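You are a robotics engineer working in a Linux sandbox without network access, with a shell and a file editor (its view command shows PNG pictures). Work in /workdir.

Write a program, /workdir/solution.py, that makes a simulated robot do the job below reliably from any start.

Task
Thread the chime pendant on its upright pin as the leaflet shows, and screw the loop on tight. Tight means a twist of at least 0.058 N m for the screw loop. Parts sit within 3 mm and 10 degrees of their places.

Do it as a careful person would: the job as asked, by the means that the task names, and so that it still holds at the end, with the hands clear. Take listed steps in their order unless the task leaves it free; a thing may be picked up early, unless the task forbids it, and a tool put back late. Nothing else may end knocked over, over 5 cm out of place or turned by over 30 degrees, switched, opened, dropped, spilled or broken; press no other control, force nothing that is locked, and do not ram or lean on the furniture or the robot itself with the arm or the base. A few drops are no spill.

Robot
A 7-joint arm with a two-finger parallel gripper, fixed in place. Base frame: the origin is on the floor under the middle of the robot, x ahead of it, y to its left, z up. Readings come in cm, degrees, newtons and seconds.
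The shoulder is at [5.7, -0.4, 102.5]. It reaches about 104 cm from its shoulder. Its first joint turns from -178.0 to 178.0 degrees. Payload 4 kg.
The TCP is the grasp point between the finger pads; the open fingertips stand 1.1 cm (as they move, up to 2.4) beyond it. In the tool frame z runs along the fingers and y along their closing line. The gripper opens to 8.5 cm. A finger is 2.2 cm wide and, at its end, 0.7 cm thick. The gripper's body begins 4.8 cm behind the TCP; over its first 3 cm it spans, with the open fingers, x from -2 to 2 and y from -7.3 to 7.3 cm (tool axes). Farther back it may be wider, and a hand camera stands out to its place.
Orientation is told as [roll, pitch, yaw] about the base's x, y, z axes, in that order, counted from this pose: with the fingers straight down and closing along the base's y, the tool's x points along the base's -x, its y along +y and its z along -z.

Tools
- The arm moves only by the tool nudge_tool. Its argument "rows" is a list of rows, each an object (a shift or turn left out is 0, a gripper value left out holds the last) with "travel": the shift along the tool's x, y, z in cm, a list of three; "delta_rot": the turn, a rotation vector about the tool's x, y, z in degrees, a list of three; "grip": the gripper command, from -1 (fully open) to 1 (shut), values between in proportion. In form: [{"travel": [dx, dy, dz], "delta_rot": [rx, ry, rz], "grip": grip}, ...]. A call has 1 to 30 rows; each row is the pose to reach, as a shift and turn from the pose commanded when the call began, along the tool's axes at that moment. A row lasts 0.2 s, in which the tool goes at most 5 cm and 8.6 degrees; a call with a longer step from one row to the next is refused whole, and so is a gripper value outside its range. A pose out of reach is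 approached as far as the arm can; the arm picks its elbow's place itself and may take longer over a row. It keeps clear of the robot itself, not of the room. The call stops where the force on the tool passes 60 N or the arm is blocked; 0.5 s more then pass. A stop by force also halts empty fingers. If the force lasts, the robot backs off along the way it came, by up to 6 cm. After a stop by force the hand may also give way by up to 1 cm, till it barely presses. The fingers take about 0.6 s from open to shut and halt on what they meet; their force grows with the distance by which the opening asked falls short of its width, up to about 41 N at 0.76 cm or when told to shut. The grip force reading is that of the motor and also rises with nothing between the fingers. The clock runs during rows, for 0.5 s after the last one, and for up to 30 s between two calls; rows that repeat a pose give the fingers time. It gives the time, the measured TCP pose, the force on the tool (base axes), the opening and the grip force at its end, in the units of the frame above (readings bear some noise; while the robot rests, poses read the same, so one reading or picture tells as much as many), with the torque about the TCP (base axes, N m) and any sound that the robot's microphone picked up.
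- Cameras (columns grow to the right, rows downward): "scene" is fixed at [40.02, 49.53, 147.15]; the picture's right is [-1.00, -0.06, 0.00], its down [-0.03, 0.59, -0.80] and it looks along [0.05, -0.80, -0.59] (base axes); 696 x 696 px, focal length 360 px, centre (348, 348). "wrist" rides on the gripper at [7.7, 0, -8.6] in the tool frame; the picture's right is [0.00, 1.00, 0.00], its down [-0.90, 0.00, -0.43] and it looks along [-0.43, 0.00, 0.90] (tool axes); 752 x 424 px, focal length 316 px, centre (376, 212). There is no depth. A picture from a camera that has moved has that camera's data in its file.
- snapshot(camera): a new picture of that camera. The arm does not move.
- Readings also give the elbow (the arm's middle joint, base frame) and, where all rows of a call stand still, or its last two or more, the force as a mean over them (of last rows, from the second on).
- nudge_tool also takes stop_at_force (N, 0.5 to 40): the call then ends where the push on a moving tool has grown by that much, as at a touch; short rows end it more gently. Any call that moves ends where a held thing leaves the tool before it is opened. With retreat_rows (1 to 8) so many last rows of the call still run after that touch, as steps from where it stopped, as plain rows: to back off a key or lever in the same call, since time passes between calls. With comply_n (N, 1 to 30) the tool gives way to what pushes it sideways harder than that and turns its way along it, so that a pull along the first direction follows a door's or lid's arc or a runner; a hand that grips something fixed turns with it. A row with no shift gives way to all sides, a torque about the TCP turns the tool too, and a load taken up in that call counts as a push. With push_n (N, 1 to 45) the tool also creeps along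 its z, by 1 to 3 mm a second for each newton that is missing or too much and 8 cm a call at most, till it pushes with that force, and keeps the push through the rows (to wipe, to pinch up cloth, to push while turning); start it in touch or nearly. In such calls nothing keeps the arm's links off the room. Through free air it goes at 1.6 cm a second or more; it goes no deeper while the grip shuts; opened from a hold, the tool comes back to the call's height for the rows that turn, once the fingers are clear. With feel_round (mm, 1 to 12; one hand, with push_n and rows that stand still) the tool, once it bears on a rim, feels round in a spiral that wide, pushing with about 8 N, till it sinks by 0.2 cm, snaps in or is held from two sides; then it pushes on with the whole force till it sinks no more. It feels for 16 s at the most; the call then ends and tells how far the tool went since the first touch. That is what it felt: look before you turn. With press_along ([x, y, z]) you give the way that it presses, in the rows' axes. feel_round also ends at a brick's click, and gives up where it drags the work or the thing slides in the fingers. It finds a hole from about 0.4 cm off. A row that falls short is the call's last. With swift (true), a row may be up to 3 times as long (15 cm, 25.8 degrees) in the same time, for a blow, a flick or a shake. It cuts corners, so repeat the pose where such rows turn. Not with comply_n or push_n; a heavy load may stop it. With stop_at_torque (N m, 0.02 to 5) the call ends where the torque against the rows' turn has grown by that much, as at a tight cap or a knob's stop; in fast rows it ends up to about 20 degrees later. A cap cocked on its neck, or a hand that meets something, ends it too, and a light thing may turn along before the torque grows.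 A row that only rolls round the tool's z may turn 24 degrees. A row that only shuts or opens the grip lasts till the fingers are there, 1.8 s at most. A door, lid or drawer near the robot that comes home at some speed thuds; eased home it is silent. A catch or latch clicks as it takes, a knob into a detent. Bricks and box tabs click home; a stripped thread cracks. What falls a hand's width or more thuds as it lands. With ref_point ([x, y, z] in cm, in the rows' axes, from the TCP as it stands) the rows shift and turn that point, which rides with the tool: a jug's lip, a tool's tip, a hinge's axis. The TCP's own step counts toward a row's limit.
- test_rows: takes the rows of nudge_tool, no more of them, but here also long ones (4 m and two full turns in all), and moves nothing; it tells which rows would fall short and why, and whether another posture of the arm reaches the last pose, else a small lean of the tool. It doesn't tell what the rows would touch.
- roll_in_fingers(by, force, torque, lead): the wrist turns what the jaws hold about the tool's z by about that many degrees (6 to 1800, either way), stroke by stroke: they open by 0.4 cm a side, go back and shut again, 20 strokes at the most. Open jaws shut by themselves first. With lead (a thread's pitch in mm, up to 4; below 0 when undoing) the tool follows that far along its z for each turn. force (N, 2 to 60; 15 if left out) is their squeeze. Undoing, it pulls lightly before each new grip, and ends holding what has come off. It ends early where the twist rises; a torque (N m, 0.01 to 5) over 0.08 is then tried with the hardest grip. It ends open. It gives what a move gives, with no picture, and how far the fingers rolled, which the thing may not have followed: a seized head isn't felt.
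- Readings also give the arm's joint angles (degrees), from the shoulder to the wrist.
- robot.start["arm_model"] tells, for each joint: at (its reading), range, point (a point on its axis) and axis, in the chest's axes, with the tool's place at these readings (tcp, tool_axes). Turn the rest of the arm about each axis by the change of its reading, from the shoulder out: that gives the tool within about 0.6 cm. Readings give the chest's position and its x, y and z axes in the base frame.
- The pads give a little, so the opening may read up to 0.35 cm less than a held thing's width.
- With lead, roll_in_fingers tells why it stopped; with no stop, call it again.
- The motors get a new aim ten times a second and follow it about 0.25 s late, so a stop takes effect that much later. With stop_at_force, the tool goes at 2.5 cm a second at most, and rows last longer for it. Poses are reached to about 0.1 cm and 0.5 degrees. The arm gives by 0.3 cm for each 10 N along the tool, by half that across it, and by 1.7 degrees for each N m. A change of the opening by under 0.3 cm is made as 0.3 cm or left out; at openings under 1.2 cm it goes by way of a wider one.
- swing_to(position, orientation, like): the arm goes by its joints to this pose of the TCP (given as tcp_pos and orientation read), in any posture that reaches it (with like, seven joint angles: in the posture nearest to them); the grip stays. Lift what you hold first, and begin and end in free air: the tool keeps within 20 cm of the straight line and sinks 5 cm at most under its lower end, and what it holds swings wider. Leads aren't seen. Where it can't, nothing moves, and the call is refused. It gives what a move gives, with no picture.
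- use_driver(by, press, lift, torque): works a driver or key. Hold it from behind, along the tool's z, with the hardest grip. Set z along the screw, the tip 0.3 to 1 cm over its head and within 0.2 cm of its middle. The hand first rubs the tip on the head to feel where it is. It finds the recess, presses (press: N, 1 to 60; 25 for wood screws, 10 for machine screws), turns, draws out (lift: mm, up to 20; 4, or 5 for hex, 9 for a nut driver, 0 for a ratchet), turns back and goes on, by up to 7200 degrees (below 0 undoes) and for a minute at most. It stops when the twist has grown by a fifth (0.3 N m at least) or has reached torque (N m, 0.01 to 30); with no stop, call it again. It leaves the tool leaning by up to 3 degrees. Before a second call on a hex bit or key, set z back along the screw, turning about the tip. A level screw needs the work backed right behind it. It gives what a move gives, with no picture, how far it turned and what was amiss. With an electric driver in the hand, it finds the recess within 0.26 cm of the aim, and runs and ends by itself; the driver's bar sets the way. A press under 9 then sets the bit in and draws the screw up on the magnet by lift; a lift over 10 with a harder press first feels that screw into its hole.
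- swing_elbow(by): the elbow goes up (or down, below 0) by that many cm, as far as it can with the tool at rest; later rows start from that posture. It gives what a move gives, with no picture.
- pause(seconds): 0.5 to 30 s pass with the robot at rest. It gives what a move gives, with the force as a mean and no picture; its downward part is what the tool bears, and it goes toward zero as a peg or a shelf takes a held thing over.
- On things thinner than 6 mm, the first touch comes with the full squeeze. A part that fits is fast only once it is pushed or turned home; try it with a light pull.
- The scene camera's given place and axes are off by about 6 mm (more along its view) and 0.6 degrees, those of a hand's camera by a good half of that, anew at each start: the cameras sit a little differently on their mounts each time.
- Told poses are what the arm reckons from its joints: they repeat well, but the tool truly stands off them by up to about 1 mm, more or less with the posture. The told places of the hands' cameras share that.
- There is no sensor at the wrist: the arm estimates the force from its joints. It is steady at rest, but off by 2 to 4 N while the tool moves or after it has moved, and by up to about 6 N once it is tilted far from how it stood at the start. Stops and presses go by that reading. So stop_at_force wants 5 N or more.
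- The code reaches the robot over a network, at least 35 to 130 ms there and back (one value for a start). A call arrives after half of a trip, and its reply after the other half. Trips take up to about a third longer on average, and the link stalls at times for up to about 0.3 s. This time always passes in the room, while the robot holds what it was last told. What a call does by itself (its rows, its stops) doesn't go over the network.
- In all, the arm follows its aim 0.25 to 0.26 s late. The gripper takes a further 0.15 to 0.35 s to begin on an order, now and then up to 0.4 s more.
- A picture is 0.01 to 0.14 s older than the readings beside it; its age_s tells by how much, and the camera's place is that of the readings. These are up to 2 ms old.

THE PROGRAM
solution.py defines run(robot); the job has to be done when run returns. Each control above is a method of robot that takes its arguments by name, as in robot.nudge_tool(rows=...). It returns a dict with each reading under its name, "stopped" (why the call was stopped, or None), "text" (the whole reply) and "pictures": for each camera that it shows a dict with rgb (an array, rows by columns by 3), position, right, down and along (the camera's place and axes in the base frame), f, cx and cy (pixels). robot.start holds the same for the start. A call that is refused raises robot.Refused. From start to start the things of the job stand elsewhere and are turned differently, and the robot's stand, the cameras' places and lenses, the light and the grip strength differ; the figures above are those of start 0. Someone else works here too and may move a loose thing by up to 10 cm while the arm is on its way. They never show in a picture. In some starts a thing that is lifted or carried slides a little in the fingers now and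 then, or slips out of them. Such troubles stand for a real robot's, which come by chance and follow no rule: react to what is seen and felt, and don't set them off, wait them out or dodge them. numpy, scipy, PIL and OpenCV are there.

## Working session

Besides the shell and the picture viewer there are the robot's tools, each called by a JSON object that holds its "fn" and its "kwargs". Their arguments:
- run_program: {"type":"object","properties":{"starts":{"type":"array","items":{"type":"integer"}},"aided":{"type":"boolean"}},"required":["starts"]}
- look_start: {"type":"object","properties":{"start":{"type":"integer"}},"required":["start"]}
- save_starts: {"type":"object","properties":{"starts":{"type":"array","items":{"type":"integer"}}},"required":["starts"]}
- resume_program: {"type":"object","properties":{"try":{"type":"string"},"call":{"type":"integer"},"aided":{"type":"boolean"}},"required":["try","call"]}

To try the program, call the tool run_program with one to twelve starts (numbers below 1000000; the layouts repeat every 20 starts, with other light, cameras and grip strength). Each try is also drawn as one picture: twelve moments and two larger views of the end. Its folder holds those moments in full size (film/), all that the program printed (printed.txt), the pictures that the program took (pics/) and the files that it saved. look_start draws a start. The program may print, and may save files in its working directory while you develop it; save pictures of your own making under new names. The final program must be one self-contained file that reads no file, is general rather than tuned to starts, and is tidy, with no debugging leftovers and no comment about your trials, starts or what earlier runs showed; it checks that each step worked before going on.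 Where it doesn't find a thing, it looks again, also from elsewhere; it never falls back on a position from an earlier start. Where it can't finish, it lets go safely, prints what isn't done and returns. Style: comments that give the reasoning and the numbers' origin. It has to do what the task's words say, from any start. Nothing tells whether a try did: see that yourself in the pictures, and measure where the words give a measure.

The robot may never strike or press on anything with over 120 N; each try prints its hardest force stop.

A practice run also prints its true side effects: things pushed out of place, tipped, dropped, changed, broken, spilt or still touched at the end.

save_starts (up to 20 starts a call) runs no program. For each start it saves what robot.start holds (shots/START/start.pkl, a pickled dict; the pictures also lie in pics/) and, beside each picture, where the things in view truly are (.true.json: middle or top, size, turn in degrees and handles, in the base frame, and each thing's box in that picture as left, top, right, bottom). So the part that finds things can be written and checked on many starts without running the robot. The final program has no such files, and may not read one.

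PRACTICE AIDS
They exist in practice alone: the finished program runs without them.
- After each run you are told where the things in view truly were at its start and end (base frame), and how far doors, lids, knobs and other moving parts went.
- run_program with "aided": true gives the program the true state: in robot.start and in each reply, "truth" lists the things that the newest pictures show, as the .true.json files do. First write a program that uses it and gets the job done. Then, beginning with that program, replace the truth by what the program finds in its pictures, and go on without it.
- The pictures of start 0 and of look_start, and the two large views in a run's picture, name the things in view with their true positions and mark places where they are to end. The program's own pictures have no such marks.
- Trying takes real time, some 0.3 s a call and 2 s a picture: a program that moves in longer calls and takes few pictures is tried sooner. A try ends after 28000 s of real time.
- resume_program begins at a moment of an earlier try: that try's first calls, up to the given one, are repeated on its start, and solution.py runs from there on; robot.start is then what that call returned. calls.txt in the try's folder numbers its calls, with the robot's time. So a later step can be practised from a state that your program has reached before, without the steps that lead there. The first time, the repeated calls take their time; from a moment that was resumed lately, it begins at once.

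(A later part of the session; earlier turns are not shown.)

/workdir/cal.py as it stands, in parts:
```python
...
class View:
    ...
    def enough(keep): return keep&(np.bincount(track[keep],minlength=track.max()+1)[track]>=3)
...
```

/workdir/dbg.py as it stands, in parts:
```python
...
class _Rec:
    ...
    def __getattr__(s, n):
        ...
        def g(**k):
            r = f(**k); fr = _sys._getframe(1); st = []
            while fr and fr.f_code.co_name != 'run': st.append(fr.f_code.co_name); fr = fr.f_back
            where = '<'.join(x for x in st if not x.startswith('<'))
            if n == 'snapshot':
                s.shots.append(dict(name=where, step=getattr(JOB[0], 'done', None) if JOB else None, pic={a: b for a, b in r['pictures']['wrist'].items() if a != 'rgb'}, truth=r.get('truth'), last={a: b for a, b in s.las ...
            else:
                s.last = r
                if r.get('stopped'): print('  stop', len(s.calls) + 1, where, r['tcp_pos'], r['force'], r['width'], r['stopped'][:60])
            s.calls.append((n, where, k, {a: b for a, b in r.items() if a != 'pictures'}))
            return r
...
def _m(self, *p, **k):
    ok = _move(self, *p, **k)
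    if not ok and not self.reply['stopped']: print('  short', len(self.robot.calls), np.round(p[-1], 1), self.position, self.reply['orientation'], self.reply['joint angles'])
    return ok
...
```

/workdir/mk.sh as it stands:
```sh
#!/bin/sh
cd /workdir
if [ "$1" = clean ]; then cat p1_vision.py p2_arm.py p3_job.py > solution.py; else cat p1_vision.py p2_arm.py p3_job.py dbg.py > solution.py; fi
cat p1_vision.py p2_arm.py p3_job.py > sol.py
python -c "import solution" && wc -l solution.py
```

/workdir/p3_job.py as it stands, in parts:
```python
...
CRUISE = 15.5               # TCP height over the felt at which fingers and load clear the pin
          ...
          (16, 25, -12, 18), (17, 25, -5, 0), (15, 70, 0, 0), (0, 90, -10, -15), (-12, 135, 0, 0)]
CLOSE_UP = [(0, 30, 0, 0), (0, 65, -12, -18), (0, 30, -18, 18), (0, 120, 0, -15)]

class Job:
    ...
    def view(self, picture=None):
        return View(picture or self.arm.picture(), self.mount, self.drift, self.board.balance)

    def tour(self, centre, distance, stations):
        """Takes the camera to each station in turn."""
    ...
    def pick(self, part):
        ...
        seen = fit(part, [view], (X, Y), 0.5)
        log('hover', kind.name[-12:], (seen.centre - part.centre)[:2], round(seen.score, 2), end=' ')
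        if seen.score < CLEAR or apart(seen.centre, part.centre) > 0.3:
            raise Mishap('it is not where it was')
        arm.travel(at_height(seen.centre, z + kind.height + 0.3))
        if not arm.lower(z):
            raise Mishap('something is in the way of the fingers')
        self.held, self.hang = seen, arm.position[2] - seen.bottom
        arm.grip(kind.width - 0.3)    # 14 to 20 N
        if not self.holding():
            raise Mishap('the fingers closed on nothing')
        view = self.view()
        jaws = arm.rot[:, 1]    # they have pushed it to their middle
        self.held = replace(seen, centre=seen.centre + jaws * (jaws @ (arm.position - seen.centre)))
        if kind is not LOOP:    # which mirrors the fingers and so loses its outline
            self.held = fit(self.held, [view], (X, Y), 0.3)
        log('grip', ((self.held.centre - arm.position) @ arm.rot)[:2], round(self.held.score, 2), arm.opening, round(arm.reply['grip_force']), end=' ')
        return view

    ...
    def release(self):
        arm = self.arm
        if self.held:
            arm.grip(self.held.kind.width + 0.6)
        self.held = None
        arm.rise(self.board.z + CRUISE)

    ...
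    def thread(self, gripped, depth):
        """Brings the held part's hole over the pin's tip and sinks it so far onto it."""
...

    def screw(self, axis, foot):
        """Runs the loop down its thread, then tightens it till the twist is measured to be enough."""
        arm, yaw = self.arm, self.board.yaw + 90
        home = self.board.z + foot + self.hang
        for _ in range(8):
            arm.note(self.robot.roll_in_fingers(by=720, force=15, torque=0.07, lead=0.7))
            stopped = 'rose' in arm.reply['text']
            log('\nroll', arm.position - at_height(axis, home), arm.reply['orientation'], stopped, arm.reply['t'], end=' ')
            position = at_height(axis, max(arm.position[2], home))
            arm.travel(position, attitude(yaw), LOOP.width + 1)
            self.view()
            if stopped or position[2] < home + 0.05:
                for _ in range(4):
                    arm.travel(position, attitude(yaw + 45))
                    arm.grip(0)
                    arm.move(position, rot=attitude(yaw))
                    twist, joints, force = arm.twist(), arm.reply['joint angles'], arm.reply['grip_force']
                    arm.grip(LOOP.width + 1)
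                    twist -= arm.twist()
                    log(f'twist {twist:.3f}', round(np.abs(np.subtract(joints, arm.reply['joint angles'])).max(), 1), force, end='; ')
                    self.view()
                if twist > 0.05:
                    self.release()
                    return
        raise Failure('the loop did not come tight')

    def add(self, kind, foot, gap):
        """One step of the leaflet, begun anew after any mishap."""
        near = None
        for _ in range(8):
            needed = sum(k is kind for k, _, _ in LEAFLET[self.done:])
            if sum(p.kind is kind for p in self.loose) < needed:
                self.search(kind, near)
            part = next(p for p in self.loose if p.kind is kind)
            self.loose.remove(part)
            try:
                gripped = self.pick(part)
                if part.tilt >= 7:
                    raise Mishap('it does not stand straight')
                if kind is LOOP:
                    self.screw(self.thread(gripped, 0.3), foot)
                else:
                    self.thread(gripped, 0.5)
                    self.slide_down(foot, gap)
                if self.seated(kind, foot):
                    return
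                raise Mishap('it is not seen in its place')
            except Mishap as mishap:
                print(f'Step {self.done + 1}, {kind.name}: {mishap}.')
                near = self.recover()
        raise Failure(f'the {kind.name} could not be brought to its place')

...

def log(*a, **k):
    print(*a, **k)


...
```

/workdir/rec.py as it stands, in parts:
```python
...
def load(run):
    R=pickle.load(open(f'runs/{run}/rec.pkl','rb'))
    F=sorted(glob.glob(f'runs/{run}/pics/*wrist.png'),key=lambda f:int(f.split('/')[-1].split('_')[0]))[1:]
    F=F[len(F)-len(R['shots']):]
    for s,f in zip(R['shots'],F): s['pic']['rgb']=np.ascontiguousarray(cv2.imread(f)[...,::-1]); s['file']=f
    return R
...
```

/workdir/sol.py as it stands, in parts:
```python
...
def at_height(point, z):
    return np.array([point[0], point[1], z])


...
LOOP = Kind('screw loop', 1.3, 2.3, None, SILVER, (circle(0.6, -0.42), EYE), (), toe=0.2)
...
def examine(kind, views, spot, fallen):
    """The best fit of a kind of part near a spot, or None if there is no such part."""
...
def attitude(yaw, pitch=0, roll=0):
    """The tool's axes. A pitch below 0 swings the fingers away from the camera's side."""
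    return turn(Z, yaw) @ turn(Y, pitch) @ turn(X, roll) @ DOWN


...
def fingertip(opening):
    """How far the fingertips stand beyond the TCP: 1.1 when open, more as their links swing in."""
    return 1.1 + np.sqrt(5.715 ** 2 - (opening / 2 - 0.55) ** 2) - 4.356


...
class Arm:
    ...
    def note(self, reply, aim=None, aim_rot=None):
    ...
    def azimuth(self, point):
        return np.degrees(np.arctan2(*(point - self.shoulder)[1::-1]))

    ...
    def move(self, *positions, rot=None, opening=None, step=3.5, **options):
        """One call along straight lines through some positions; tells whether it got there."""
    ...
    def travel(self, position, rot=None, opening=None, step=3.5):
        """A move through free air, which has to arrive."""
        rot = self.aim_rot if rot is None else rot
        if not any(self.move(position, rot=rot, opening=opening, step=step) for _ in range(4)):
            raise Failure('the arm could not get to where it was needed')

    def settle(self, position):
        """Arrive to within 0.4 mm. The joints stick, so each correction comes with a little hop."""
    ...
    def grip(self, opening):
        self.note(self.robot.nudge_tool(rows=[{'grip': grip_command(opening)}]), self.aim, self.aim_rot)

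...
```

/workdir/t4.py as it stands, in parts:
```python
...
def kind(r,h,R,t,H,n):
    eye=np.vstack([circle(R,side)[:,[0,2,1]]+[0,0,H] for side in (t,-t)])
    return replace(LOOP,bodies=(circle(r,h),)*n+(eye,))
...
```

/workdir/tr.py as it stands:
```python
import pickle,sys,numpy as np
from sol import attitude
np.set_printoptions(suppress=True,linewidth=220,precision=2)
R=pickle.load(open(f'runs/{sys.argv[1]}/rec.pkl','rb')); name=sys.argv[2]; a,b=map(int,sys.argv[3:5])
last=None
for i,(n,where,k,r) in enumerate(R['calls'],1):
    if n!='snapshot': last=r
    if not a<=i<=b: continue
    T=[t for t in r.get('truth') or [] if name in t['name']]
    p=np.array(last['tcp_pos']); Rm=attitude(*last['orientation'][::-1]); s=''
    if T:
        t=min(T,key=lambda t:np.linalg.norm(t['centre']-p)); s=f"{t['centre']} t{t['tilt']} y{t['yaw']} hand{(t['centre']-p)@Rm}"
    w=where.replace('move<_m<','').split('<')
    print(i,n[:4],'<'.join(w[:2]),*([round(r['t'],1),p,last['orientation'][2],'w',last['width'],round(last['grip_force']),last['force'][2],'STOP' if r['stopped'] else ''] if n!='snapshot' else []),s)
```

```bash
cd /workdir && head -c 1500 runs/017_start5/printed.txt; echo; python tr.py 017_start5 "screw loop" 255 330 | cut -c1-190
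```

```text
board Board(centre=array([55.64,  5.32, 90.9 ]), yaw=-0.00099945068359375, balance=array([0.96, 0.98, 0.98])) pin [ 55.58   4.99 102.3 ] 1.02 mount [-0.06  0.21 -0.07  0.19 -0.32 -0.06] [-0.03  0.03  0.  ] 12
hover rnelian bead [0.03 0.06] 1.78 grip [ 0.03 -0.01] 1.59 1.28 4 slide 0.00 0.0 tip [-0.    0.02] 1.1 slide 0.00 0.0 seat 0.13 1.55 True
hover luted spacer [-0.    0.01] 1.8 grip [-0.07 -0.01] 1.45 1.41 5 slide 0.00 0.0 tip [0.03 0.03] 1.16 slide 0.00 0.0 seat 0.08 1.33 True
hover d dome (cup) [-0.02  0.01] 1.5 grip [-0.03  0.03] 1.13 4.07 5 slide 0.04 0.0 tip [ 0.01 -0.  ] 1.1 slide 0.06 -0.4 seat 0.01 1.44 True
hover chime ball [0.03 0.01] 1.71 grip [-0.   -0.17] 0.97 1.55 4 slide 0.00 0.0 tip [-0.01 -0.01] 1.16 slide 0.00 0.0 seat 0.02 1.48 True
hover gilt band [-0.02  0.02] 2.45 grip [ 0.03 -0.01] 2.21 4.51 6 slide 0.00 0.0 tip [ 0.04 -0.02] 1.1 slide 0.00 0.0 seat -0.07 2.26 True
hover d dome (cap) [-0.01  0.03] 1.52 grip [0.05 0.02] 0.97 4.07 5 slide 0.00 0.0 tip [ 0.08 -0.01] 1.2 slide 0.00 0.0 seat -0.12 1.07 True
hover luted spacer [-0.01  0.02] 1.83 grip [-0.07  0.03] 1.39 1.41 19 slide 0.00 0.0 tip [ 0.05 -0.02] 1.2 slide 0.00 0.0 seat -0.07 1.1 True
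hover rquoise bead [0.03 0.03] 1.84 grip [-0.01 -0.03] 1.45 1.47 5 slide -0.02 0.4 tip [-0.    0.01] 1.04 slide -0.02 0.4 seat 0.02 1.5 True
hover lapis bead [0.04 0.03] 1.84 grip [-0.03 -0.02] 1.66 1.28 4 slide -0.02 0.4 tip [ 0.06 -0.  ] 1.13 slide 0.00 0.0 seat 0.02 1.29 True
hover luted spacer [0.01 0.02] 1.
255 nudg settle<thread 383.0 [ 55.66   5.01 105.23] 90.0 w 1.28 5 -0.7  [55.6, 4.9, 103.7] t1 y-27.0 hand[0.12 0.06 1.53]
256 nudg settle<thread 384.4 [ 55.59   4.98 105.21] 90.0 w 1.28 4 -0.3  [55.5, 4.9, 103.7] t1 y-27.0 hand[0.09 0.09 1.51]
257 nudg lower<thread 386.4 [ 55.61   4.98 104.64] 90.0 w 1.28 4 0.3  [55.5, 4.9, 103.1] t1 y-27.0 hand[0.09 0.11 1.54]
258 snap picture<view [55.5, 4.9, 103.1] t1 y-27.0 hand[0.09 0.11 1.54]
259 roll screw<add 443.6 [ 55.57   4.93 104.48] 90.2 w 2.12 0 1.9  [55.5, 4.9, 103.0] t0 y-28.0 hand[0.03 0.06 1.48]
260 nudg travel<screw 444.8 [ 55.6    4.97 104.51] 90.2 w 2.39 0 1.1  [55.5, 4.9, 103.0] t0 y-28.0 hand[0.07 0.1  1.51]
261 snap picture<view [55.5, 4.9, 103.0] t0 y-28.0 hand[0.07 0.1  1.51]
262 roll screw<add 503.3 [ 55.52   5.06 104.32] 89.5 w 1.99 0 -0.2  [55.5, 5.0, 102.8] t0 y-30.0 hand[0.07 0.03 1.52]
263 nudg travel<screw 504.5 [ 55.59   4.95 104.33] 90.0 w 2.31 0 -0.2  [55.5, 5.0, 102.8] t0 y-30.0 hand[-0.05  0.09  1.53]
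264 snap picture<view [55.5, 5.0, 102.8] t0 y-30.0 hand[-0.05  0.09  1.53]
265 roll screw<add 562.2 [ 55.58   5.01 104.09] 90.5 w 2.12 0 0.3  [55.5, 5.0, 102.7] t0 y-29.0 hand[0.   0.08 1.39]
266 nudg travel<screw 563.4 [ 55.57   4.98 104.31] 90.0 w 2.39 0 -0.6  [55.5, 5.0, 102.7] t0 y-29.0 hand[-0.03  0.07  1.61]
267 snap picture<view [55.5, 5.0, 102.7] t0 y-29.0 hand[-0.03  0.07  1.61]
268 nudg travel<screw 565.9 [ 55.58   4.94 104.31] 134.9 w 2.39 0 0.3  [55.5, 5.0, 102.7] t0 y-29.0 hand[-0.1   0.01  1.61]
269 nudg grip<screw 567.0 [ 55.57   4.94 104.3 ] 134.9 w 1.28 20 0.2  [55.4, 5.0, 102.7] t0 y-28.0 hand[-0.16  0.07  1.6 ]
270 nudg screw<add 569.4 [ 55.58   4.96 104.3 ] 90.3 w 1.28 20 1.3  [55.5, 5.0, 102.7] t0 y-59.0 hand[-0.03  0.09  1.6 ]
271 paus twist<screw 570.5 [ 55.58   4.95 104.3 ] 90.3 w 1.28 20 1.0  [55.5, 5.0, 102.7] t0 y-59.0 hand[-0.04  0.09  1.6 ]
272 paus twist<screw 571.6 [ 55.58   4.95 104.3 ] 90.3 w 1.28 20 1.0  [55.5, 5.0, 102.7] t0 y-59.0 hand[-0.04  0.09  1.6 ]
273 paus twist<screw 572.7 [ 55.58   4.95 104.3 ] 90.3 w 1.28 20 1.1  [55.5, 5.0, 102.7] t0 y-59.0 hand[-0.04  0.09  1.6 ]
274 paus twist<screw 573.8 [ 55.58   4.95 104.3 ] 90.3 w 1.28 19 1.0  [55.5, 5.0, 102.7] t0 y-59.0 hand[-0.04  0.09  1.6 ]
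275 nudg grip<screw 574.9 [ 55.58   4.95 104.3 ] 89.8 w 2.31 0 1.1  [55.5, 5.0, 102.7] t0 y-58.0 hand[-0.04  0.09  1.6 ]
276 paus twist<screw 576.0 [ 55.58   4.95 104.3 ] 89.8 w 2.31 0 1.0  [55.5, 5.0, 102.7] t0 y-58.0 hand[-0.04  0.09  1.6 ]
277 paus twist<screw 577.1 [ 55.58   4.95 104.3 ] 89.8 w 2.31 0 1.1  [55.5, 5.0, 102.7] t0 y-58.0 hand[-0.04  0.09  1.6 ]
278 paus twist<screw 578.2 [ 55.58   4.95 104.3 ] 89.8 w 2.31 0 1.0  [55.5, 5.0, 102.7] t0 y-58.0 hand[-0.04  0.09  1.6 ]
279 paus twist<screw 579.3 [ 55.58   4.95 104.3 ] 89.8 w 2.31 0 1.0  [55.5, 5.0, 102.7] t0 y-58.0 hand[-0.04  0.09  1.6 ]
280 snap picture<view [55.5, 5.0, 102.7] t0 y-58.0 hand[-0.04  0.09  1.6 ]
281 nudg travel<screw 581.7 [ 55.65   4.97 104.29] 134.8 w 2.31 0 0.1  [55.5, 5.0, 102.7] t0 y-58.0 hand[-0.12  0.09  1.59]
282 nudg grip<screw 582.9 [ 55.65   4.97 104.28] 134.8 w 1.28 20 0.2  [55.5, 5.0, 102.7] t0 y-58.0 hand[-0.12  0.09  1.58]
283 nudg screw<add 585.3 [ 55.62   5.02 104.27] 90.3 w 1.28 20 1.5  [55.5, 5.0, 102.7] t0 y-66.0 hand[0.02 0.12 1.57]
284 paus twist<screw 586.4 [ 55.62   5.01 104.27] 90.3 w 1.28 20 1.5  [55.5, 5.0, 102.7] t0 y-66.0 hand[0.01 0.12 1.57]
285 paus twist<screw 587.5 [ 55.62   5.01 104.27] 90.3 w 1.28 20 1.4  [55.5, 5.0, 102.7] t0 y-66.0 hand[0.01 0.12 1.57]
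286 paus twist<screw 588.5 [ 55.62   5.01 104.27] 90.3 w 1.28 20 1.3  [55.5, 5.0, 102.7] t0 y-66.0 hand[0.01 0.12 1.57]
287 paus twist<screw 589.6 [ 55.62   5.01 104.27] 90.3 w 1.28 20 1.6  [55.5, 5.0, 102.7] t0 y-66.0 hand[0.01 0.12 1.57]
288 nudg grip<screw 590.6 [ 55.62   5.01 104.27] 90.3 w 2.31 0 1.4  [55.5, 5.0, 102.7] t0 y-65.0 hand[0.01 0.12 1.57]
289 paus twist<screw 591.7 [ 55.62   5.01 104.27] 90.3 w 2.31 0 1.5  [55.5, 5.0, 102.7] t0 y-65.0 hand[0.01 0.12 1.57]
290 paus twist<screw 592.8 [ 55.62   5.01 104.27] 90.3 w 2.31 0 1.3  [55.5, 5.0, 102.7] t0 y-65.0 hand[0.01 0.12 1.57]
291 paus twist<screw 593.8 [ 55.62   5.01 104.27] 90.3 w 2.31 0 1.3  [55.5, 5.0, 102.7] t0 y-65.0 hand[0.01 0.12 1.57]
292 paus twist<screw 594.9 [ 55.62   5.01 104.27] 90.3 w 2.31 0 1.6  [55.5, 5.0, 102.7] t0 y-65.0 hand[0.01 0.12 1.57]
293 snap picture<view [55.5, 5.0, 102.7] t0 y-65.0 hand[0.01 0.12 1.57]
294 nudg travel<screw 597.4 [ 55.55   4.92 104.22] 135.0 w 2.31 0 1.1  [55.5, 5.0, 102.7] t0 y-65.0 hand[-0.09 -0.02  1.52]
295 nudg grip<screw 598.6 [ 55.55   4.92 104.23] 135.0 w 1.28 20 1.3  [55.4, 4.9, 102.7] t1 y-65.0 hand[-0.09  0.12  1.53]
296 nudg screw<add 601.0 [ 55.57   4.99 104.21] 90.3 w 1.28 19 1.2  [55.5, 5.0, 102.7] t0 y-68.0 hand[-0.01  0.07  1.51]
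297 paus twist<screw 602.0 [ 55.57   4.99 104.21] 89.9 w 1.28 21 1.1  [55.5, 5.0, 102.7] t0 y-69.0 hand[-0.01  0.07  1.51]
298 paus twist<screw 603.1 [ 55.57   4.99 104.21] 89.9 w 1.28 20 1.0  [55.5, 5.0, 102.7] t0 y-69.0 hand[-0.01  0.07  1.51]
299 paus twist<screw 604.2 [ 55.57   4.99 104.21] 89.9 w 1.28 20 1.0  [55.5, 5.0, 102.7] t0 y-69.0 hand[-0.01  0.07  1.51]
300 paus twist<screw 605.3 [ 55.57   4.99 104.21] 89.9 w 1.28 20 0.9  [55.5, 5.0, 102.7] t0 y-69.0 hand[-0.01  0.07  1.51]
301 nudg grip<screw 606.5 [ 55.57   4.99 104.21] 89.9 w 2.31 0 0.8  [55.5, 5.0, 102.7] t0 y-68.0 hand[-0.01  0.07  1.51]
302 paus twist<screw 607.5 [ 55.57   4.99 104.21] 89.9 w 2.31 0 0.9  [55.5, 5.0, 102.7] t0 y-68.0 hand[-0.01  0.07  1.51]
303 paus twist<screw 608.6 [ 55.57   4.99 104.21] 89.9 w 2.31 0 0.9  [55.5, 5.0, 102.7] t0 y-68.0 hand[-0.01  0.07  1.51]
304 paus twist<screw 609.7 [ 55.57   4.99 104.21] 89.9 w 2.31 0 1.1  [55.5, 5.0, 102.7] t0 y-68.0 hand[-0.01  0.07  1.51]
305 paus twist<screw 610.8 [ 55.57   4.99 104.21] 89.9 w 2.31 0 0.8  [55.5, 5.0, 102.7] t0 y-68.0 hand[-0.01  0.07  1.51]
306 snap picture<view [55.5, 5.0, 102.7] t0 y-68.0 hand[-0.01  0.07  1.51]
307 nudg travel<screw 613.3 [ 55.62   4.96 104.3 ] 135.0 w 2.31 0 0.3  [55.5, 5.0, 102.7] t0 y-68.0 hand[-0.12  0.05  1.6 ]
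308 nudg grip<screw 614.4 [ 55.62   4.96 104.29] 135.0 w 1.28 20 0.2  [55.5, 5.0, 102.7] t0 y-68.0 hand[-0.12  0.05  1.59]
309 nudg screw<add 616.8 [ 55.58   4.99 104.29] 90.1 w 1.28 20 1.4  [55.5, 5.0, 102.7] t0 y-71.0 hand[-0.01  0.08  1.59]
310 paus twist<screw 617.9 [ 55.58   5.   104.29] 90.1 w 1.28 20 1.2  [55.5, 5.0, 102.7] t0 y-71.0 hand[0.   0.08 1.59]
311 paus twist<screw 619.0 [ 55.58   5.   104.29] 90.1 w 1.28 19 1.0  [55.5, 5.0, 102.7] t0 y-71.0 hand[0.   0.08 1.59]
312 paus twist<screw 620.1 [ 55.58   5.   104.29] 90.1 w 1.28 20 1.2  [55.5, 5.0, 102.7] t0 y-71.0 hand[0.   0.08 1.59]
313 paus twist<screw 621.1 [ 55.58   5.   104.29] 90.1 w 1.28 20 1.1  [55.5, 5.0, 102.7] t0 y-71.0 hand[0.   0.08 1.59]
314 nudg grip<screw 622.3 [ 55.58   5.   104.29] 90.1 w 2.29 0 1.0  [55.5, 5.0, 102.7] t0 y-70.0 hand[0.   0.08 1.59]
315 paus twist<screw 623.4 [ 55.58   5.   104.29] 90.1 w 2.29 0 1.0  [55.5, 5.0, 102.7] t0 y-70.0 hand[0.   0.08 1.59]
316 paus twist<screw 624.5 [ 55.58   5.   104.29] 90.1 w 2.29 0 1.2  [55.5, 5.0, 102.7] t0 y-70.0 hand[0.   0.08 1.59]
317 paus twist<screw 625.6 [ 55.58   5.   104.29] 90.1 w 2.29 0 1.1  [55.5, 5.0, 102.7] t0 y-70.0 hand[0.   0.08 1.59]
318 paus twist<screw 626.6 [ 55.58   5.   104.29] 90.1 w 2.29 0 1.1  [55.5, 5.0, 102.7] t0 y-70.0 hand[0.   0.08 1.59]
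319 snap picture<view [55.5, 5.0, 102.7] t0 y-70.0 hand[0.   0.08 1.59]
320 roll screw<add 639.3 [ 55.59   4.97 104.29] 62.1 w 2.08 0 -1.4 STOP [55.5, 5.0, 102.7] t0 y-68.0 hand[0.02 0.1  1.59]
321 nudg travel<screw 641.1 [ 55.59   4.94 104.31] 90.1 w 2.35 0 0.4  [55.5, 5.0, 102.7] t0 y-68.0 hand[-0.05  0.09  1.61]
322 snap picture<view [55.5, 5.0, 102.7] t0 y-68.0 hand[-0.05  0.09  1.61]
323 nudg travel<screw 643.6 [ 55.61   4.99 104.32] 135.2 w 2.35 0 0.0  [55.5, 5.0, 102.7] t0 y-68.0 hand[-0.08  0.06  1.62]
324 nudg grip<screw 644.8 [ 55.61   4.99 104.31] 135.2 w 1.28 19 0.0  [55.5, 5.0, 102.7] t0 y-68.0 hand[-0.08  0.06  1.61]
325 nudg screw<add 647.1 [ 55.58   4.97 104.31] 90.0 w 1.28 20 2.7  [55.5, 5.0, 102.7] t0 y-73.0 hand[-0.03  0.08  1.61]
326 paus twist<screw 648.2 [ 55.58   4.97 104.31] 90.0 w 1.28 20 2.8  [55.5, 5.0, 102.7] t0 y-74.0 hand[-0.03  0.08  1.61]
327 paus twist<screw 649.3 [ 55.58   4.97 104.31] 90.0 w 1.28 20 2.7  [55.5, 5.0, 102.7] t0 y-74.0 hand[-0.03  0.08  1.61]
328 paus twist<screw 650.4 [ 55.58   4.97 104.31] 90.0 w 1.28 20 2.8  [55.5, 5.0, 102.7] t0 y-74.0 hand[-0.03  0.08  1.61]
329 paus twist<screw 651.5 [ 55.58   4.97 104.31] 90.0 w 1.28 20 2.8  [55.5, 5.0, 102.7] t0 y-74.0 hand[-0.03  0.08  1.61]
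330 nudg grip<screw 652.6 [ 55.58   4.96 104.3 ] 90.0 w 2.29 0 0.4  [55.5, 5.0, 102.7] t0 y-73.0 hand[-0.04  0.08  1.6 ]
```

```bash
cd /workdir && python - <<'E'
import pickle
for run in ('017_start5','017_start1'):
    R=pickle.load(open(f'runs/{run}/rec.pkl','rb'))
    for i,(n,w,k,r) in enumerate(R['calls'],1):
        if w.startswith('grip<pick'):
            nx=[c[3]['grip_force'] for c in R['calls'][i:i+9] if c[0]!='snapshot']
            print(run,i,round((1-k['rows'][0]['grip'])*4.25,2),r['width'],r['grip_force'],nx)
E
```

```text
017_start5 30 1.0 1.28 3.7 [3.3, 4.3, 3.0, 3.6, 3.9, 4.2]
017_start5 49 1.1 1.41 5.0 [4.8, 4.4, 4.4, 4.4, 4.5, 4.4, 4.5]
017_start5 70 3.8 4.07 5.4 [5.5, 5.7, 5.4, 5.4, 5.7, 5.3]
017_start5 88 1.3 1.55 3.5 [3.5, 3.7, 3.6, 3.8, 3.3, 3.4]
017_start5 107 4.2 4.51 5.8 [5.1, 5.8, 5.4, 5.5, 5.4, 5.3]
017_start5 125 3.8 4.07 5.1 [4.6, 5.3, 5.1, 4.8, 4.8, 4.5]
017_start5 143 1.1 1.41 19.3 [20.2, 19.9, 20.0, 20.1, 20.0, 19.4, 19.8]
017_start5 166 1.2 1.47 5.3 [5.2, 5.3, 5.3, 5.5, 4.5, 4.7]
017_start5 186 1.0 1.28 3.5 [3.8, 2.7, 3.5, 3.2, 3.7, 3.6]
017_start5 206 1.1 1.41 4.4 [4.8, 4.2, 4.6, 5.1, 4.6, 5.0, 4.8]
017_start5 226 1.0 1.28 5.9 [6.5, 5.6, 6.4, 6.4, 5.7, 5.7, 6.0]
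017_start5 248 1.0 1.28 4.1 [5.1, 4.0, 4.4, 3.6, 4.7, 4.4, 4.4]
017_start1 30 1.0 1.27 17.4 [17.1, 16.9, 17.2, 17.1, 17.6, 17.6, 17.1]
017_start1 51 1.1 1.4 19.4 [18.6, 19.1, 18.8, 18.8, 18.7, 19.1]
017_start1 70 3.8 4.08 18.2 [17.7, 18.0, 18.1, 18.2, 17.8, 18.1]
017_start1 88 1.3 1.56 18.2 [17.9, 18.2, 17.9, 17.9, 17.7, 17.7]
017_start1 106 4.2 4.51 16.9 [17.3, 18.2, 17.3, 17.7, 17.2, 17.8, 17.9]
017_start1 126 3.8 4.08 17.9 [17.7, 17.5, 17.4, 17.3, 17.8, 17.4, 17.6]
017_start1 148 1.1 1.4 18.8 [18.4, 18.6, 19.0, 19.0, 18.5, 18.3]
017_start1 167 1.2 1.48 16.0 [15.7, 16.2, 15.8, 15.9, 16.1, 15.5]
017_start1 186 1.0 1.27 17.4 [17.9, 17.4, 16.6, 17.4, 17.4, 18.0, 17.6]
017_start1 207 1.1 1.4 18.4 [18.1, 17.9, 18.3, 18.3, 18.4, 18.1]
017_start1 226 1.0 1.27 17.8 [16.9, 17.3, 17.9, 17.8, 17.4, 17.6]
017_start1 246 1.0 1.27 16.6 [16.5, 17.1, 16.5, 16.5, 16.2, 16.8, 17.1]
```

```bash
cd /workdir && python - <<'E'
s=open('p3_job.py').read()
a=s.index("    def screw(self"); b=s.index("    def add(self")
s=s[:a]+'''    def screw(self, axis, foot):
        """Runs the loop down its thread by its barrel, which slips in the fingers once it is snug."""
        arm = self.arm
        home = self.board.z + foot + self.hang
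        for _ in range(6):    # it takes about six turns of 0.7 mm
            arm.note(self.robot.roll_in_fingers(by=720, force=15, torque=0.07, lead=0.7))
            snug = 'rose' in arm.reply['text']
            log('\\nroll', arm.position - at_height(axis, home), arm.reply['orientation'], snug, arm.reply['t'], end=' ')
            arm.travel(at_height(axis, max(arm.position[2], home)), attitude(self.board.yaw + 90), LOOP.width + 1)
            if snug:
                break
        self.release()

    def tighten(self, axis, foot):
        """Turns the loop by its flat eye, as with a spanner, till the twist is measured to be enough."""
        arm = self.arm
        place = at_height(self.pin.centre, self.board.z + foot + LOOP.height / 2)
        views = [self.view(p) for p in self.tour(place, 17, AROUND_PIN)]
        loop = examine(LOOP, views, place, False)
        log('\\neye', loop and (loop.centre - place, np.degrees(np.arctan2(loop.rot[1, 0], loop.rot[0, 0])), loop.score))
        least = arm.azimuth(place) + 100
        yaw = least + (np.degrees(np.arctan2(loop.rot[1, 0], loop.rot[0, 0])) - least) % 180
        position = at_height(axis, self.board.z + foot + 1.1 + fingertip(0.3))
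        arm.travel(at_height(position, self.board.z + CRUISE + 1), attitude(yaw), LOOP.width + 1)
        arm.settle(position)
        for _ in range(5):
            arm.grip(0)
            w0 = arm.opening
            yaw -= 15
            arm.move(position, rot=attitude(yaw))
            twist, joints, force, w = arm.twist(), arm.reply['joint angles'], arm.reply['grip_force'], arm.opening
            arm.grip(LOOP.width + 1)
            twist -= arm.twist()
            log(f'twist {twist:.3f}', round(np.abs(np.subtract(joints, arm.reply['joint angles'])).max(), 1), force, w0, w, end='; ')
        self.release()

'''+s[b:]
s=s.replace("""                    self.screw(self.thread(gripped, 0.3), foot)
""","""                    axis = self.thread(gripped, 0.3)
                    self.screw(axis, foot)
                    self.tighten(axis, foot)
""")
s=s.replace("CLOSE_UP = [","AROUND_PIN = [(0, 45, 0, 0), (0, 90, 0, 0), (0, 135, 0, 0)]\nCLOSE_UP = [")
s=s.replace("""def log(*a, **k):
    print(*a, **k)""","""def log(*a, **k):
    with open('log.txt', 'a') as f:
        print(*a, **k, file=f)""")
s=s.replace("""        arm.grip(kind.width - 0.3)    # 14 to 20 N
""","""        arm.grip(kind.width - 0.3)
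        if arm.reply['grip_force'] < 12:
            arm.grip(0)
""")
open('p3_job.py','w').write(s)
s=open('dbg.py').read()
s=s.replace("print('  stop'","log('  stop'").replace("print('  short'","log('  short'")
open('dbg.py','w').write(s)
E
./mk.sh
```

```text
987 solution.py
```

{"fn": "run_program", "kwargs": {"starts": [5,6,7,9,12,14], "aided": true}}

```text
start 5: the program ran to its end; ended at 696 s after 358 calls; force stops 0; side effects: none; picture: runs/018_start5/film.png
truly, at the start (base frame, cm): carnelian bead middle [50.0, 13.0, 92.3], turned -90.0 degrees; fluted spacer middle [50.0, -3.0, 92.1], turned -90.0 degrees; pierced dome middle [59.5, 15.0, 92.6], turned -90.0 degrees; chime ball middle [50.0, 23.5, 92.6], turned -90.0 degrees; gilt band middle [59.5, 23.5, 92.3], turned -90.0 degrees; pierced dome middle [59.5, -5.0, 92.6], turned -90.0 degrees; fluted spacer middle [50.0, -8.2, 92.1], turned -90.0 degrees; turquoise bead middle [55.9, -13.5, 92.4], turned -90.0 degrees; lapis bead middle [50.0, 18.2, 92.3], turned -90.0 degrees; fluted spacer middle [50.0, -13.5, 92.1], turned -90.0 degrees; carnelian bead middle [61.7, -13.5, 92.3], turned -90.0 degrees; screw loop middle [49.3, 5.0, 93.0], turned -90.0 degrees; pendant pin middle [55.5, 5.0, 96.8], turned -90.0 degrees; bead board middle [55.5, 5.0, 91.4], turned -90.0 degrees; silver ring middle [73.5, -28.7, 90.6], turned -90.0 degrees; silver ring middle [74.3, -26.3, 90.6], turned -90.0 degrees
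truly, at the end (base frame, cm): fluted spacer middle [55.5, 5.0, 94.3], turned -28.0 degrees; pierced dome middle [55.6, 5.0, 95.3], turned -36.0 degrees; chime ball middle [55.5, 5.0, 95.7], turned -54.0 degrees; gilt band middle [55.6, 5.0, 96.2], turned -44.0 degrees; pierced dome middle [55.6, 5.0, 97.0], turned -25.0 degrees; fluted spacer middle [55.5, 5.0, 98.0], turned -26.0 degrees; turquoise bead middle [55.5, 5.0, 98.8], turned -29.0 degrees; lapis bead middle [55.5, 5.0, 99.7], turned -48.0 degrees; fluted spacer middle [55.5, 5.0, 100.4], turned -35.0 degrees; carnelian bead middle [55.5, 5.0, 101.1], turned -44.0 degrees; screw loop middle [55.5, 5.0, 102.7], turned -101.0 degrees; bead board middle [55.5, 5.0, 91.4], turned -90.0 degrees; pendant leaflet middle [74.5, 5.8, 102.0], turned -90.0 degrees; medium doming die middle [76.0, 32.0, 92.6], turned -90.0 degrees; chain-nose pliers handle middle [93.6, 10.5, 90.4], turned to 0.0 degrees (shut 0.0, open 28.0); blued steel bar middle [93.6, 15.8, 90.7], turned 89.0 degrees
truly, parts that move: chain-nose pliers handle turns from 0 (shut) to 28 (open) degrees: 0 at the start, 0 to 0 on the way, 0 at the end
The pendant is threaded and its loop is tight.

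start 6: the program ran to its end; ended at 667 s after 347 calls; force stops 0; side effects: none; picture: runs/018_start6/film.png
truly, at the start (base frame, cm): carnelian bead middle [50.0, 3.0, 92.3], turned -90.0 degrees; fluted spacer middle [50.0, -13.0, 92.1], turned -90.0 degrees; pierced dome middle [59.5, 5.0, 92.6], turned -90.0 degrees; chime ball middle [50.0, 13.5, 92.6], turned -90.0 degrees; gilt band middle [59.5, 13.5, 92.3], turned -90.0 degrees; pierced dome middle [59.5, -15.0, 92.6], turned -90.0 degrees; fluted spacer middle [50.0, -18.2, 92.1], turned -90.0 degrees; turquoise bead middle [55.9, -23.5, 92.4], turned -90.0 degrees; lapis bead middle [50.0, 8.2, 92.3], turned -90.0 degrees; fluted spacer middle [50.0, -23.5, 92.1], turned -90.0 degrees; carnelian bead middle [61.7, -23.5, 92.3], turned -90.0 degrees; screw loop middle [49.3, -5.0, 93.0], turned -90.0 degrees; pendant pin middle [55.5, -5.0, 96.8], turned -90.0 degrees; bead board middle [55.5, -5.0, 91.4], turned -90.0 degrees; pendant leaflet middle [74.5, -4.2, 102.0], turned -90.0 degrees
truly, at the end (base frame, cm): fluted spacer middle [55.5, -5.1, 94.3], turned -31.0 degrees; pierced dome middle [55.5, -5.0, 95.3], turned -25.0 degrees; chime ball middle [55.5, -5.0, 95.7], turned -35.0 degrees; gilt band middle [55.5, -5.0, 96.2], turned -35.0 degrees; pierced dome middle [55.5, -5.0, 97.0], turned -25.0 degrees; fluted spacer middle [55.5, -5.0, 98.0], turned -27.0 degrees; turquoise bead middle [55.5, -5.0, 98.8], turned -30.0 degrees; lapis bead middle [55.5, -5.1, 99.7], turned -38.0 degrees; fluted spacer middle [55.5, -5.1, 100.4], turned -35.0 degrees; carnelian bead middle [55.5, -5.1, 101.1], turned -38.0 degrees; screw loop middle [55.5, -5.0, 102.7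], turned -106.0 degrees; bead board middle [55.5, -5.0, 91.4], turned -90.0 degrees; pendant leaflet middle [74.5, -4.2, 102.0], turned -90.0 degrees; binding wire spool middle [76.0, -27.5, 92.5], turned -90.0 degrees; hand file middle [83.0, -37.5, 91.1], turned -86.0 degrees; parts dish middle [75.5, -38.0, 90.9], turned -90.0 degrees
truly, parts that move: spark button slides from 0 (shut) to 5 (open) mm: -0 at the start, -0 to -0 on the way, -0 at the end; gas knob turns from 0 (shut) to 90 (open) degrees: 0 at the start, 0 to 0 on the way, 0 at the end
The pendant is threaded and its loop is tight.

start 7: the program ran to its end; ended at 675 s after 359 calls; force stops 0; side effects: none; picture: runs/018_start7/film.png
truly, at the start (base frame, cm): carnelian bead middle [45.0, -2.0, 92.3], turned -90.0 degrees; fluted spacer middle [45.0, -18.0, 92.1], turned -90.0 degrees; pierced dome middle [54.5, 0.0, 92.6], turned -90.0 degrees; chime ball middle [45.0, 8.5, 92.6], turned -90.0 degrees; gilt band middle [54.5, 8.5, 92.3], turned -90.0 degrees; pierced dome middle [54.5, -20.0, 92.6], turned -90.0 degrees; fluted spacer middle [45.0, -23.2, 92.1], turned -90.0 degrees; turquoise bead middle [50.9, -28.5, 92.4], turned -90.0 degrees; lapis bead middle [45.0, 3.2, 92.3], turned -90.0 degrees; fluted spacer middle [45.0, -28.5, 92.1], turned -90.0 degrees; carnelian bead middle [56.7, -28.5, 92.3], turned -90.0 degrees; screw loop middle [44.3, -10.0, 93.0], turned -90.0 degrees; pendant pin middle [50.5, -10.0, 96.8], turned -90.0 degrees; bead board middle [50.5, -10.0, 91.4], turned -90.0 degrees; pendant leaflet middle [69.5, -9.2, 102.0], turned -90.0 degrees
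truly, at the end (base frame, cm): carnelian bead middle [50.5, -10.0, 101.1], turned -36.0 degrees; fluted spacer middle [50.5, -10.0, 98.0], turned -27.0 degrees; pierced dome middle [50.5, -10.0, 95.3], turned -24.0 degrees; chime ball middle [50.5, -10.0, 95.7], turned -29.0 degrees; gilt band middle [50.5, -10.0, 96.2], turned -29.0 degrees; pierced dome middle [50.5, -10.0, 97.0], turned -24.0 degrees; fluted spacer middle [50.5, -10.0, 94.3], turned -28.0 degrees; turquoise bead middle [50.5, -10.0, 98.8], turned -31.0 degrees; lapis bead middle [50.5, -10.0, 99.7], turned -33.0 degrees; fluted spacer middle [50.5, -10.0, 100.4], turned -35.0 degrees; carnelian bead middle [50.5, -10.1, 93.6], turned -33.0 degrees; screw loop middle [50.5, -10.0, 102.7], turned -122.0 degrees; bead board middle [50.5, -10.0, 91.4], turned -90.0 degrees; pendant leaflet middle [69.5, -9.2, 102.0], turned -90.0 degrees; binding wire spool middle [71.0, -32.5, 92.5], turned -90.0 degrees; medium doming die middle [71.0, 17.0, 92.6], turned -90.0 degrees
The pendant is threaded and its loop is tight.

start 9: the program ran to its end; ended at 699 s after 359 calls; force stops 0; side effects: none; picture: runs/018_start9/film.png
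truly, at the start (base frame, cm): carnelian bead middle [55.0, -2.0, 92.3], turned -90.0 degrees; fluted spacer middle [55.0, -18.0, 92.1], turned -90.0 degrees; pierced dome middle [64.5, 0.0, 92.6], turned -90.0 degrees; chime ball middle [55.0, 8.5, 92.6], turned -90.0 degrees; gilt band middle [64.5, 8.5, 92.3], turned -90.0 degrees; pierced dome middle [64.5, -20.0, 92.6], turned -90.0 degrees; fluted spacer middle [55.0, -23.2, 92.1], turned -90.0 degrees; lapis bead middle [55.0, 3.2, 92.3], turned -90.0 degrees; screw loop middle [54.3, -10.0, 93.0], turned -90.0 degrees; pendant pin middle [60.5, -10.0, 96.8], turned -90.0 degrees; bead board middle [60.5, -10.0, 91.4], turned -90.0 degrees
truly, at the end (base frame, cm): fluted spacer middle [60.5, -10.1, 94.3], turned -30.0 degrees; pierced dome middle [60.5, -10.1, 95.3], turned -24.0 degrees; chime ball middle [60.6, -10.0, 95.7], turned -30.0 degrees; gilt band middle [60.5, -10.0, 96.2], turned -26.0 degrees; pierced dome middle [60.5, -10.0, 97.0], turned -24.0 degrees; fluted spacer middle [60.5, -10.0, 98.0], turned -26.0 degrees; turquoise bead middle [60.5, -10.0, 98.8], turned -26.0 degrees; lapis bead middle [60.6, -10.0, 99.7], turned -29.0 degrees; fluted spacer middle [60.6, -10.0, 100.4], turned -32.0 degrees; carnelian bead middle [60.5, -10.0, 101.1], turned -37.0 degrees; screw loop middle [60.5, -10.0, 102.7], turned -105.0 degrees; bead board middle [60.5, -10.0, 91.4], turned -90.0 degrees; pendant leaflet middle [79.5, -9.2, 102.0], turned -90.0 degrees; medium doming die middle [81.0, 17.0, 92.6], turned -90.0 degrees; parts dish middle [80.5, -43.0, 90.9], turned -90.0 degrees; blued steel bar middle [98.6, 0.9, 90.7], turned 89.0 degrees
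The pendant is threaded and its loop is tight.

start 12: the program ran to its end; ended at 723 s after 366 calls; force stops 0; side effects: none; picture: runs/018_start12/film.png
truly, at the start (base frame, cm): carnelian bead middle [50.0, 3.0, 92.3], turned -90.0 degrees; fluted spacer middle [50.0, -13.0, 92.1], turned -90.0 degrees; pierced dome middle [59.5, 5.0, 92.6], turned -90.0 degrees; chime ball middle [50.0, 13.5, 92.6], turned -90.0 degrees; gilt band middle [59.5, 13.5, 92.3], turned -90.0 degrees; pierced dome middle [59.5, -15.0, 92.6], turned -90.0 degrees; fluted spacer middle [50.0, -18.2, 92.1], turned -90.0 degrees; turquoise bead middle [55.9, -23.5, 92.4], turned -90.0 degrees; lapis bead middle [50.0, 8.2, 92.3], turned -90.0 degrees; fluted spacer middle [50.0, -23.5, 92.1], turned -90.0 degrees; screw loop middle [49.3, -5.0, 93.0], turned -90.0 degrees; pendant pin middle [55.5, -5.0, 96.8], turned -90.0 degrees; bead board middle [55.5, -5.0, 91.4], turned -90.0 degrees; pendant leaflet middle [74.5, -4.2, 102.0], turned -90.0 degrees
truly, at the end (base frame, cm): fluted spacer middle [55.5, -5.0, 94.3], turned -29.0 degrees; pierced dome middle [55.5, -5.1, 95.3], turned -28.0 degrees; chime ball middle [55.5, -5.0, 95.7], turned -34.0 degrees; gilt band middle [55.5, -5.1, 96.2], turned -2.0 degrees; pierced dome middle [55.5, -5.1, 97.0], turned -28.0 degrees; fluted spacer middle [55.5, -5.1, 98.0], turned -28.0 degrees; turquoise bead middle [55.5, -5.1, 98.8], turned -31.0 degrees; lapis bead middle [55.5, -5.1, 99.7], turned -40.0 degrees; fluted spacer middle [55.5, -5.1, 100.4], turned -37.0 degrees; carnelian bead middle [55.5, -5.1, 101.1], turned -44.0 degrees; screw loop middle [55.5, -5.0, 102.7], turned -109.0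 degrees; bead board middle [55.5, -5.0, 91.4], turned -90.0 degrees; pendant leaflet middle [74.5, -4.2, 102.0], turned -90.0 degrees; binding wire spool middle [76.0, -27.5, 92.5], turned -90.0 degrees; medium doming die middle [76.0, 22.0, 92.6], turned -90.0 degrees; hand file middle [83.0, -37.5, 91.1], turned -86.0 degrees
truly, parts that move: spark button slides from 0 (shut) to 5 (open) mm: -0 at the start, -0 to -0 on the way, -0 at the end
Step 5, gilt band: it slipped out of the fingers.
The pendant is threaded and its loop is tight.

start 14: the program ran to its end; ended at 640 s after 335 calls; force stops 0; side effects: none; picture: runs/018_start14/film.png
truly, at the start (base frame, cm): carnelian bead middle [45.0, 3.0, 92.3], turned -90.0 degrees; fluted spacer middle [45.0, -13.0, 92.1], turned -90.0 degrees; pierced dome middle [54.5, 5.0, 92.6], turned -90.0 degrees; chime ball middle [45.0, 13.5, 92.6], turned -90.0 degrees; gilt band middle [54.5, 13.5, 92.3], turned -90.0 degrees; pierced dome middle [54.5, -15.0, 92.6], turned -90.0 degrees; fluted spacer middle [45.0, -18.2, 92.1], turned -90.0 degrees; turquoise bead middle [50.9, -23.5, 92.4], turned -90.0 degrees; lapis bead middle [45.0, 8.2, 92.3], turned -90.0 degrees; fluted spacer middle [45.0, -23.5, 92.1], turned -90.0 degrees; carnelian bead middle [56.7, -23.5, 92.3], turned -90.0 degrees; screw loop middle [44.3, -5.0, 93.0], turned -90.0 degrees; bead board middle [50.5, -5.0, 91.4], turned -90.0 degrees; pendant leaflet middle [69.5, -4.2, 102.0], turned -90.0 degrees; medium doming die middle [71.0, 22.0, 92.6], turned -90.0 degrees
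truly, at the end (base frame, cm): carnelian bead middle [50.5, -5.1, 93.6], turned -30.0 degrees; fluted spacer middle [50.5, -5.0, 94.3], turned -30.0 degrees; pierced dome middle [50.6, -5.0, 95.3], turned -28.0 degrees; chime ball middle [50.5, -5.1, 95.7], turned -39.0 degrees; gilt band middle [50.6, -5.1, 96.2], turned -37.0 degrees; pierced dome middle [50.5, -5.1, 97.0], turned -27.0 degrees; fluted spacer middle [50.5, -5.1, 98.0], turned -27.0 degrees; turquoise bead middle [50.5, -5.1, 98.8], turned -29.0 degrees; lapis bead middle [50.5, -5.1, 99.7], turned -38.0 degrees; fluted spacer middle [50.5, -5.1, 100.4], turned -33.0 degrees; carnelian bead middle [50.5, -5.1, 101.1], turned -36.0 degrees; screw loop middle [50.5, -5.0, 102.7], turned -106.0 degrees; bead board middle [50.5, -5.0, 91.4], turned -90.0 degrees; pendant leaflet middle [69.5, -4.2, 102.0], turned -90.0 degrees; binding wire spool middle [71.0, -27.5, 92.5], turned -90.0 degrees; medium doming die middle [71.0, 22.0, 92.6], turned -90.0 degrees
truly, parts that move: spark button slides from 0 (shut) to 5 (open) mm: -0 at the start, -0 to -0 on the way, -0 at the end; gas knob turns from 0 (shut) to 90 (open) degrees: 0 at the start, 0 to 0 on the way, 0 at the end
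The pendant is threaded and its loop is tight.
```

```bash
cd /workdir && for s in 5 6 7 9 12 14; do echo == $s; sed -n '/^roll/,$p' runs/018_start$s/log.txt | cut -c1-330; python - <<E
import pickle
R=pickle.load(open('runs/018_start$s/rec.pkl','rb'))
o=[]
for n,w,k,r in R['calls']:
    T=[t for t in r.get('truth') or [] if 'loop' in t['name']]
    if 'tighten' in w and T and n!='pause': o.append(f"{w[:4]}:{T[0]['yaw']:.0f}")
print(' '.join(o))
E
done
```

```text
== 5
roll [-0.15  0.05  0.3 ] [0.0, -0.4, 89.6] False 482.9 
roll [-0.16 -0.03  0.1 ] [-0.1, -0.3, 89.7] False 542.6 
roll [-0.07  0.03  0.02] [0.2, -0.7, 90.0] False 601.6   stop 289 screw<add [55.6, 4.95, 104.23] [-0.6, 1.0, 0.0] 1.99 the twist at the wrist rose to the torque asked for

roll [-0.01 -0.03  0.01] [0.0, 0.4, 77.2] True 614.3 
eye (array([ 0.09,  0.06, -0.05]), np.float64(142.3440681545083), np.float64(1.2269553798108468))
twist 0.045 0.5 15.8 0.32 0.36; twist 0.058 0.1 14.9 0.32 0.36; twist 0.065 0.1 15.9 0.32 0.36; twist 0.165 0.1 16.0 0.32 0.4; twist 0.108 0.2 18.2 0.36 0.61; seat 0.19 0.78 True
move:-42 move:-42 pict:-42 move:-42 pict:-42 move:-42 pict:-42 move:-42 move:-42 grip:-38 move:-51 grip:-51 grip:-52 move:-66 grip:-66 grip:-67 move:-80 grip:-80 grip:-82 move:-94 grip:-93 grip:-96 move:-100 grip:-101 move:-101
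== 6
roll [-0.12 -0.01  0.19] [0.0, -0.5, 90.3] False 449.9 
roll [-0.05  0.12  0.05] [-0.3, 0.0, 90.5] False 510.4 
roll [-0.13  0.11 -0.16] [-0.4, 0.1, 90.2] False 570.6   stop 277 screw<add [55.5, -5.02, 104.31] [-1.4, -1.3, -0.1] 2.0 the twist at the wrist rose to the torque asked for

roll [-0.01  0.06  0.04] [0.1, -0.1, 74.9] True 583.4 
eye (array([ 0.11,  0.03, -0.05]), np.float64(146.34832508364372), np.float64(1.2186279570462417))
twist 0.035 0.1 26.1 0.32 0.32; twist 0.037 0.5 26.1 0.32 0.32; twist 0.077 0.1 26.3 0.32 0.36; twist 0.095 0.1 25.7 0.32 0.36; twist 0.117 0.1 26.5 0.32 0.36; seat 0.18 0.91 True
move:-38 pict:-38 move:-38 pict:-38 move:-38 pict:-38 move:-38 move:-38 move:-38 move:-38 grip:-34 move:-48 grip:-47 grip:-48 move:-63 grip:-61 grip:-63 move:-77 grip:-77 grip:-78 move:-92 grip:-92 grip:-93 move:-106 grip:-106 move:-106
== 7
roll [-0.05  0.01  0.2 ] [-0.5, 0.1, 90.3] False 459.3 
roll [0.   0.12 0.11] [-0.3, 0.2, 90.2] False 520.0 
roll [-0.01  0.11 -0.06] [0.5, -0.1, 90.2] False 580.7   stop 291 screw<add [50.49, -10.09, 104.31] [-0.8, 0.4, -0.5] 1.95 the twist at the wrist rose to the torque asked for

roll [-0.04  0.03  0.02] [0.0, 0.3, 61.6] True 594.7 
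eye (array([ 0.02, -0.1 ,  0.24]), np.float64(129.53546550191967), np.float64(1.1465037138665297))
twist 0.030 0.1 36.0 0.33 0.33; twist 0.070 0.6 36.1 0.33 0.33; twist 0.050 0.1 35.6 0.33 0.33; twist 0.078 0.1 36.0 0.33 0.36; twist 0.138 0.1 35.8 0.33 0.36; seat 0.01 0.87 True
move:-58 pict:-58 move:-58 pict:-58 move:-58 pict:-58 move:-58 move:-58 grip:-50 move:-65 grip:-64 grip:-65 move:-79 grip:-79 grip:-80 move:-94 grip:-94 grip:-95 move:-109 grip:-109 grip:-110 move:-124 grip:-122 move:-122
== 9
roll [-0.08  0.02  0.26] [-0.5, -1.0, 90.0] False 479.2 
roll [0.01 0.04 0.21] [-0.1, -0.2, 90.0] False 538.2 
roll [0.   0.06 0.06] [-0.3, -0.7, 89.9] False 597.7   stop 288 screw<add [60.59, -10.1, 104.32] [-0.1, 0.2, -0.7] 1.96 the twist at the wrist rose to the torque asked for

roll [0.01 0.05 0.07] [0.1, 0.0, 73.1] True 610.8 
eye (array([ 0.16,  0.05, -0.05]), np.float64(146.23769725835666), np.float64(1.2649042855211443))
twist 0.038 0.1 37.1 0.32 0.32; twist 0.015 0.7 37.3 0.32 0.32; twist 0.068 0.5 36.8 0.32 0.32; twist 0.090 0.2 36.8 0.32 0.36; twist 0.065 0.1 37.0 0.32 0.36; seat -0.61 0.66 True
move:-40 move:-40 pict:-40 move:-40 pict:-40 move:-40 pict:-40 move:-40 move:-40 move:-40 move:-40 grip:-34 move:-48 grip:-48 grip:-48 move:-63 grip:-62 grip:-63 move:-77 grip:-77 grip:-78 move:-92 grip:-92 grip:-93 move:-107 grip:-105 move:-105
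== 12
roll [-0.08  0.06  0.29] [-0.3, 0.0, 89.9] False 500.6 
roll [0.03 0.05 0.14] [-0.5, 0.1, 89.9] False 561.6 
roll [-0.1   0.08  0.03] [-0.2, -0.7, 89.3] False 622.4   stop 297 screw<add [55.48, -5.03, 104.33] [-0.5, -0.5, -0.7] 2.01 the twist at the wrist rose to the torque asked for

roll [-0.03  0.01  0.04] [0.3, 0.0, 74.8] True 635.3 
eye (array([0.04, 0.01, 0.1 ]), np.float64(143.52957852455228), np.float64(1.3230534174136839))
twist 0.043 0.1 30.1 0.3 0.3; twist -0.003 0.4 30.2 0.3 0.3; twist 0.075 0.1 30.2 0.3 0.34; twist 0.100 0.1 30.0 0.3 0.34; twist 0.102 0.2 30.5 0.3 0.34; seat 0.23 1.07 True
move:-39 move:-39 pict:-39 move:-39 pict:-39 move:-39 pict:-39 move:-39 move:-39 grip:-37 move:-51 grip:-50 grip:-51 move:-65 grip:-64 grip:-66 move:-80 grip:-80 grip:-81 move:-95 grip:-95 grip:-96 move:-109 grip:-109 move:-109
== 14
roll [-0.1   0.03  0.23] [0.2, -0.6, 89.9] False 427.2 
roll [-0.04  0.11  0.05] [0.2, 0.4, 89.6] False 488.1 
roll [-0.13  0.17 -0.04] [0.4, -0.2, 90.3] False 549.4   stop 267 screw<add [50.51, -5.18, 104.32] [0.6, 1.0, -1.1] 2.0 the twist at the wrist rose to the torque asked for

roll [ 0.05 -0.06  0.03] [0.0, -0.1, 71.1] True 562.5 
eye (array([ 0.24,  0.09, -0.12]), np.float64(145.64897389399042), np.float64(1.1665905118593332))
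twist 0.027 0.0 28.1 0.32 0.32; twist 0.027 0.1 28.1 0.32 0.32; twist 0.062 0.6 27.6 0.32 0.36; twist 0.108 0.6 28.6 0.32 0.36; twist 0.115 0.2 27.7 0.32 0.36; seat -0.58 0.91 True
move:-39 pict:-39 move:-39 pict:-39 move:-39 pict:-39 move:-39 move:-39 grip:-35 move:-48 grip:-48 grip:-49 move:-63 grip:-62 grip:-64 move:-78 grip:-77 grip:-78 move:-92 grip:-92 grip:-93 move:-107 grip:-106 move:-106
```

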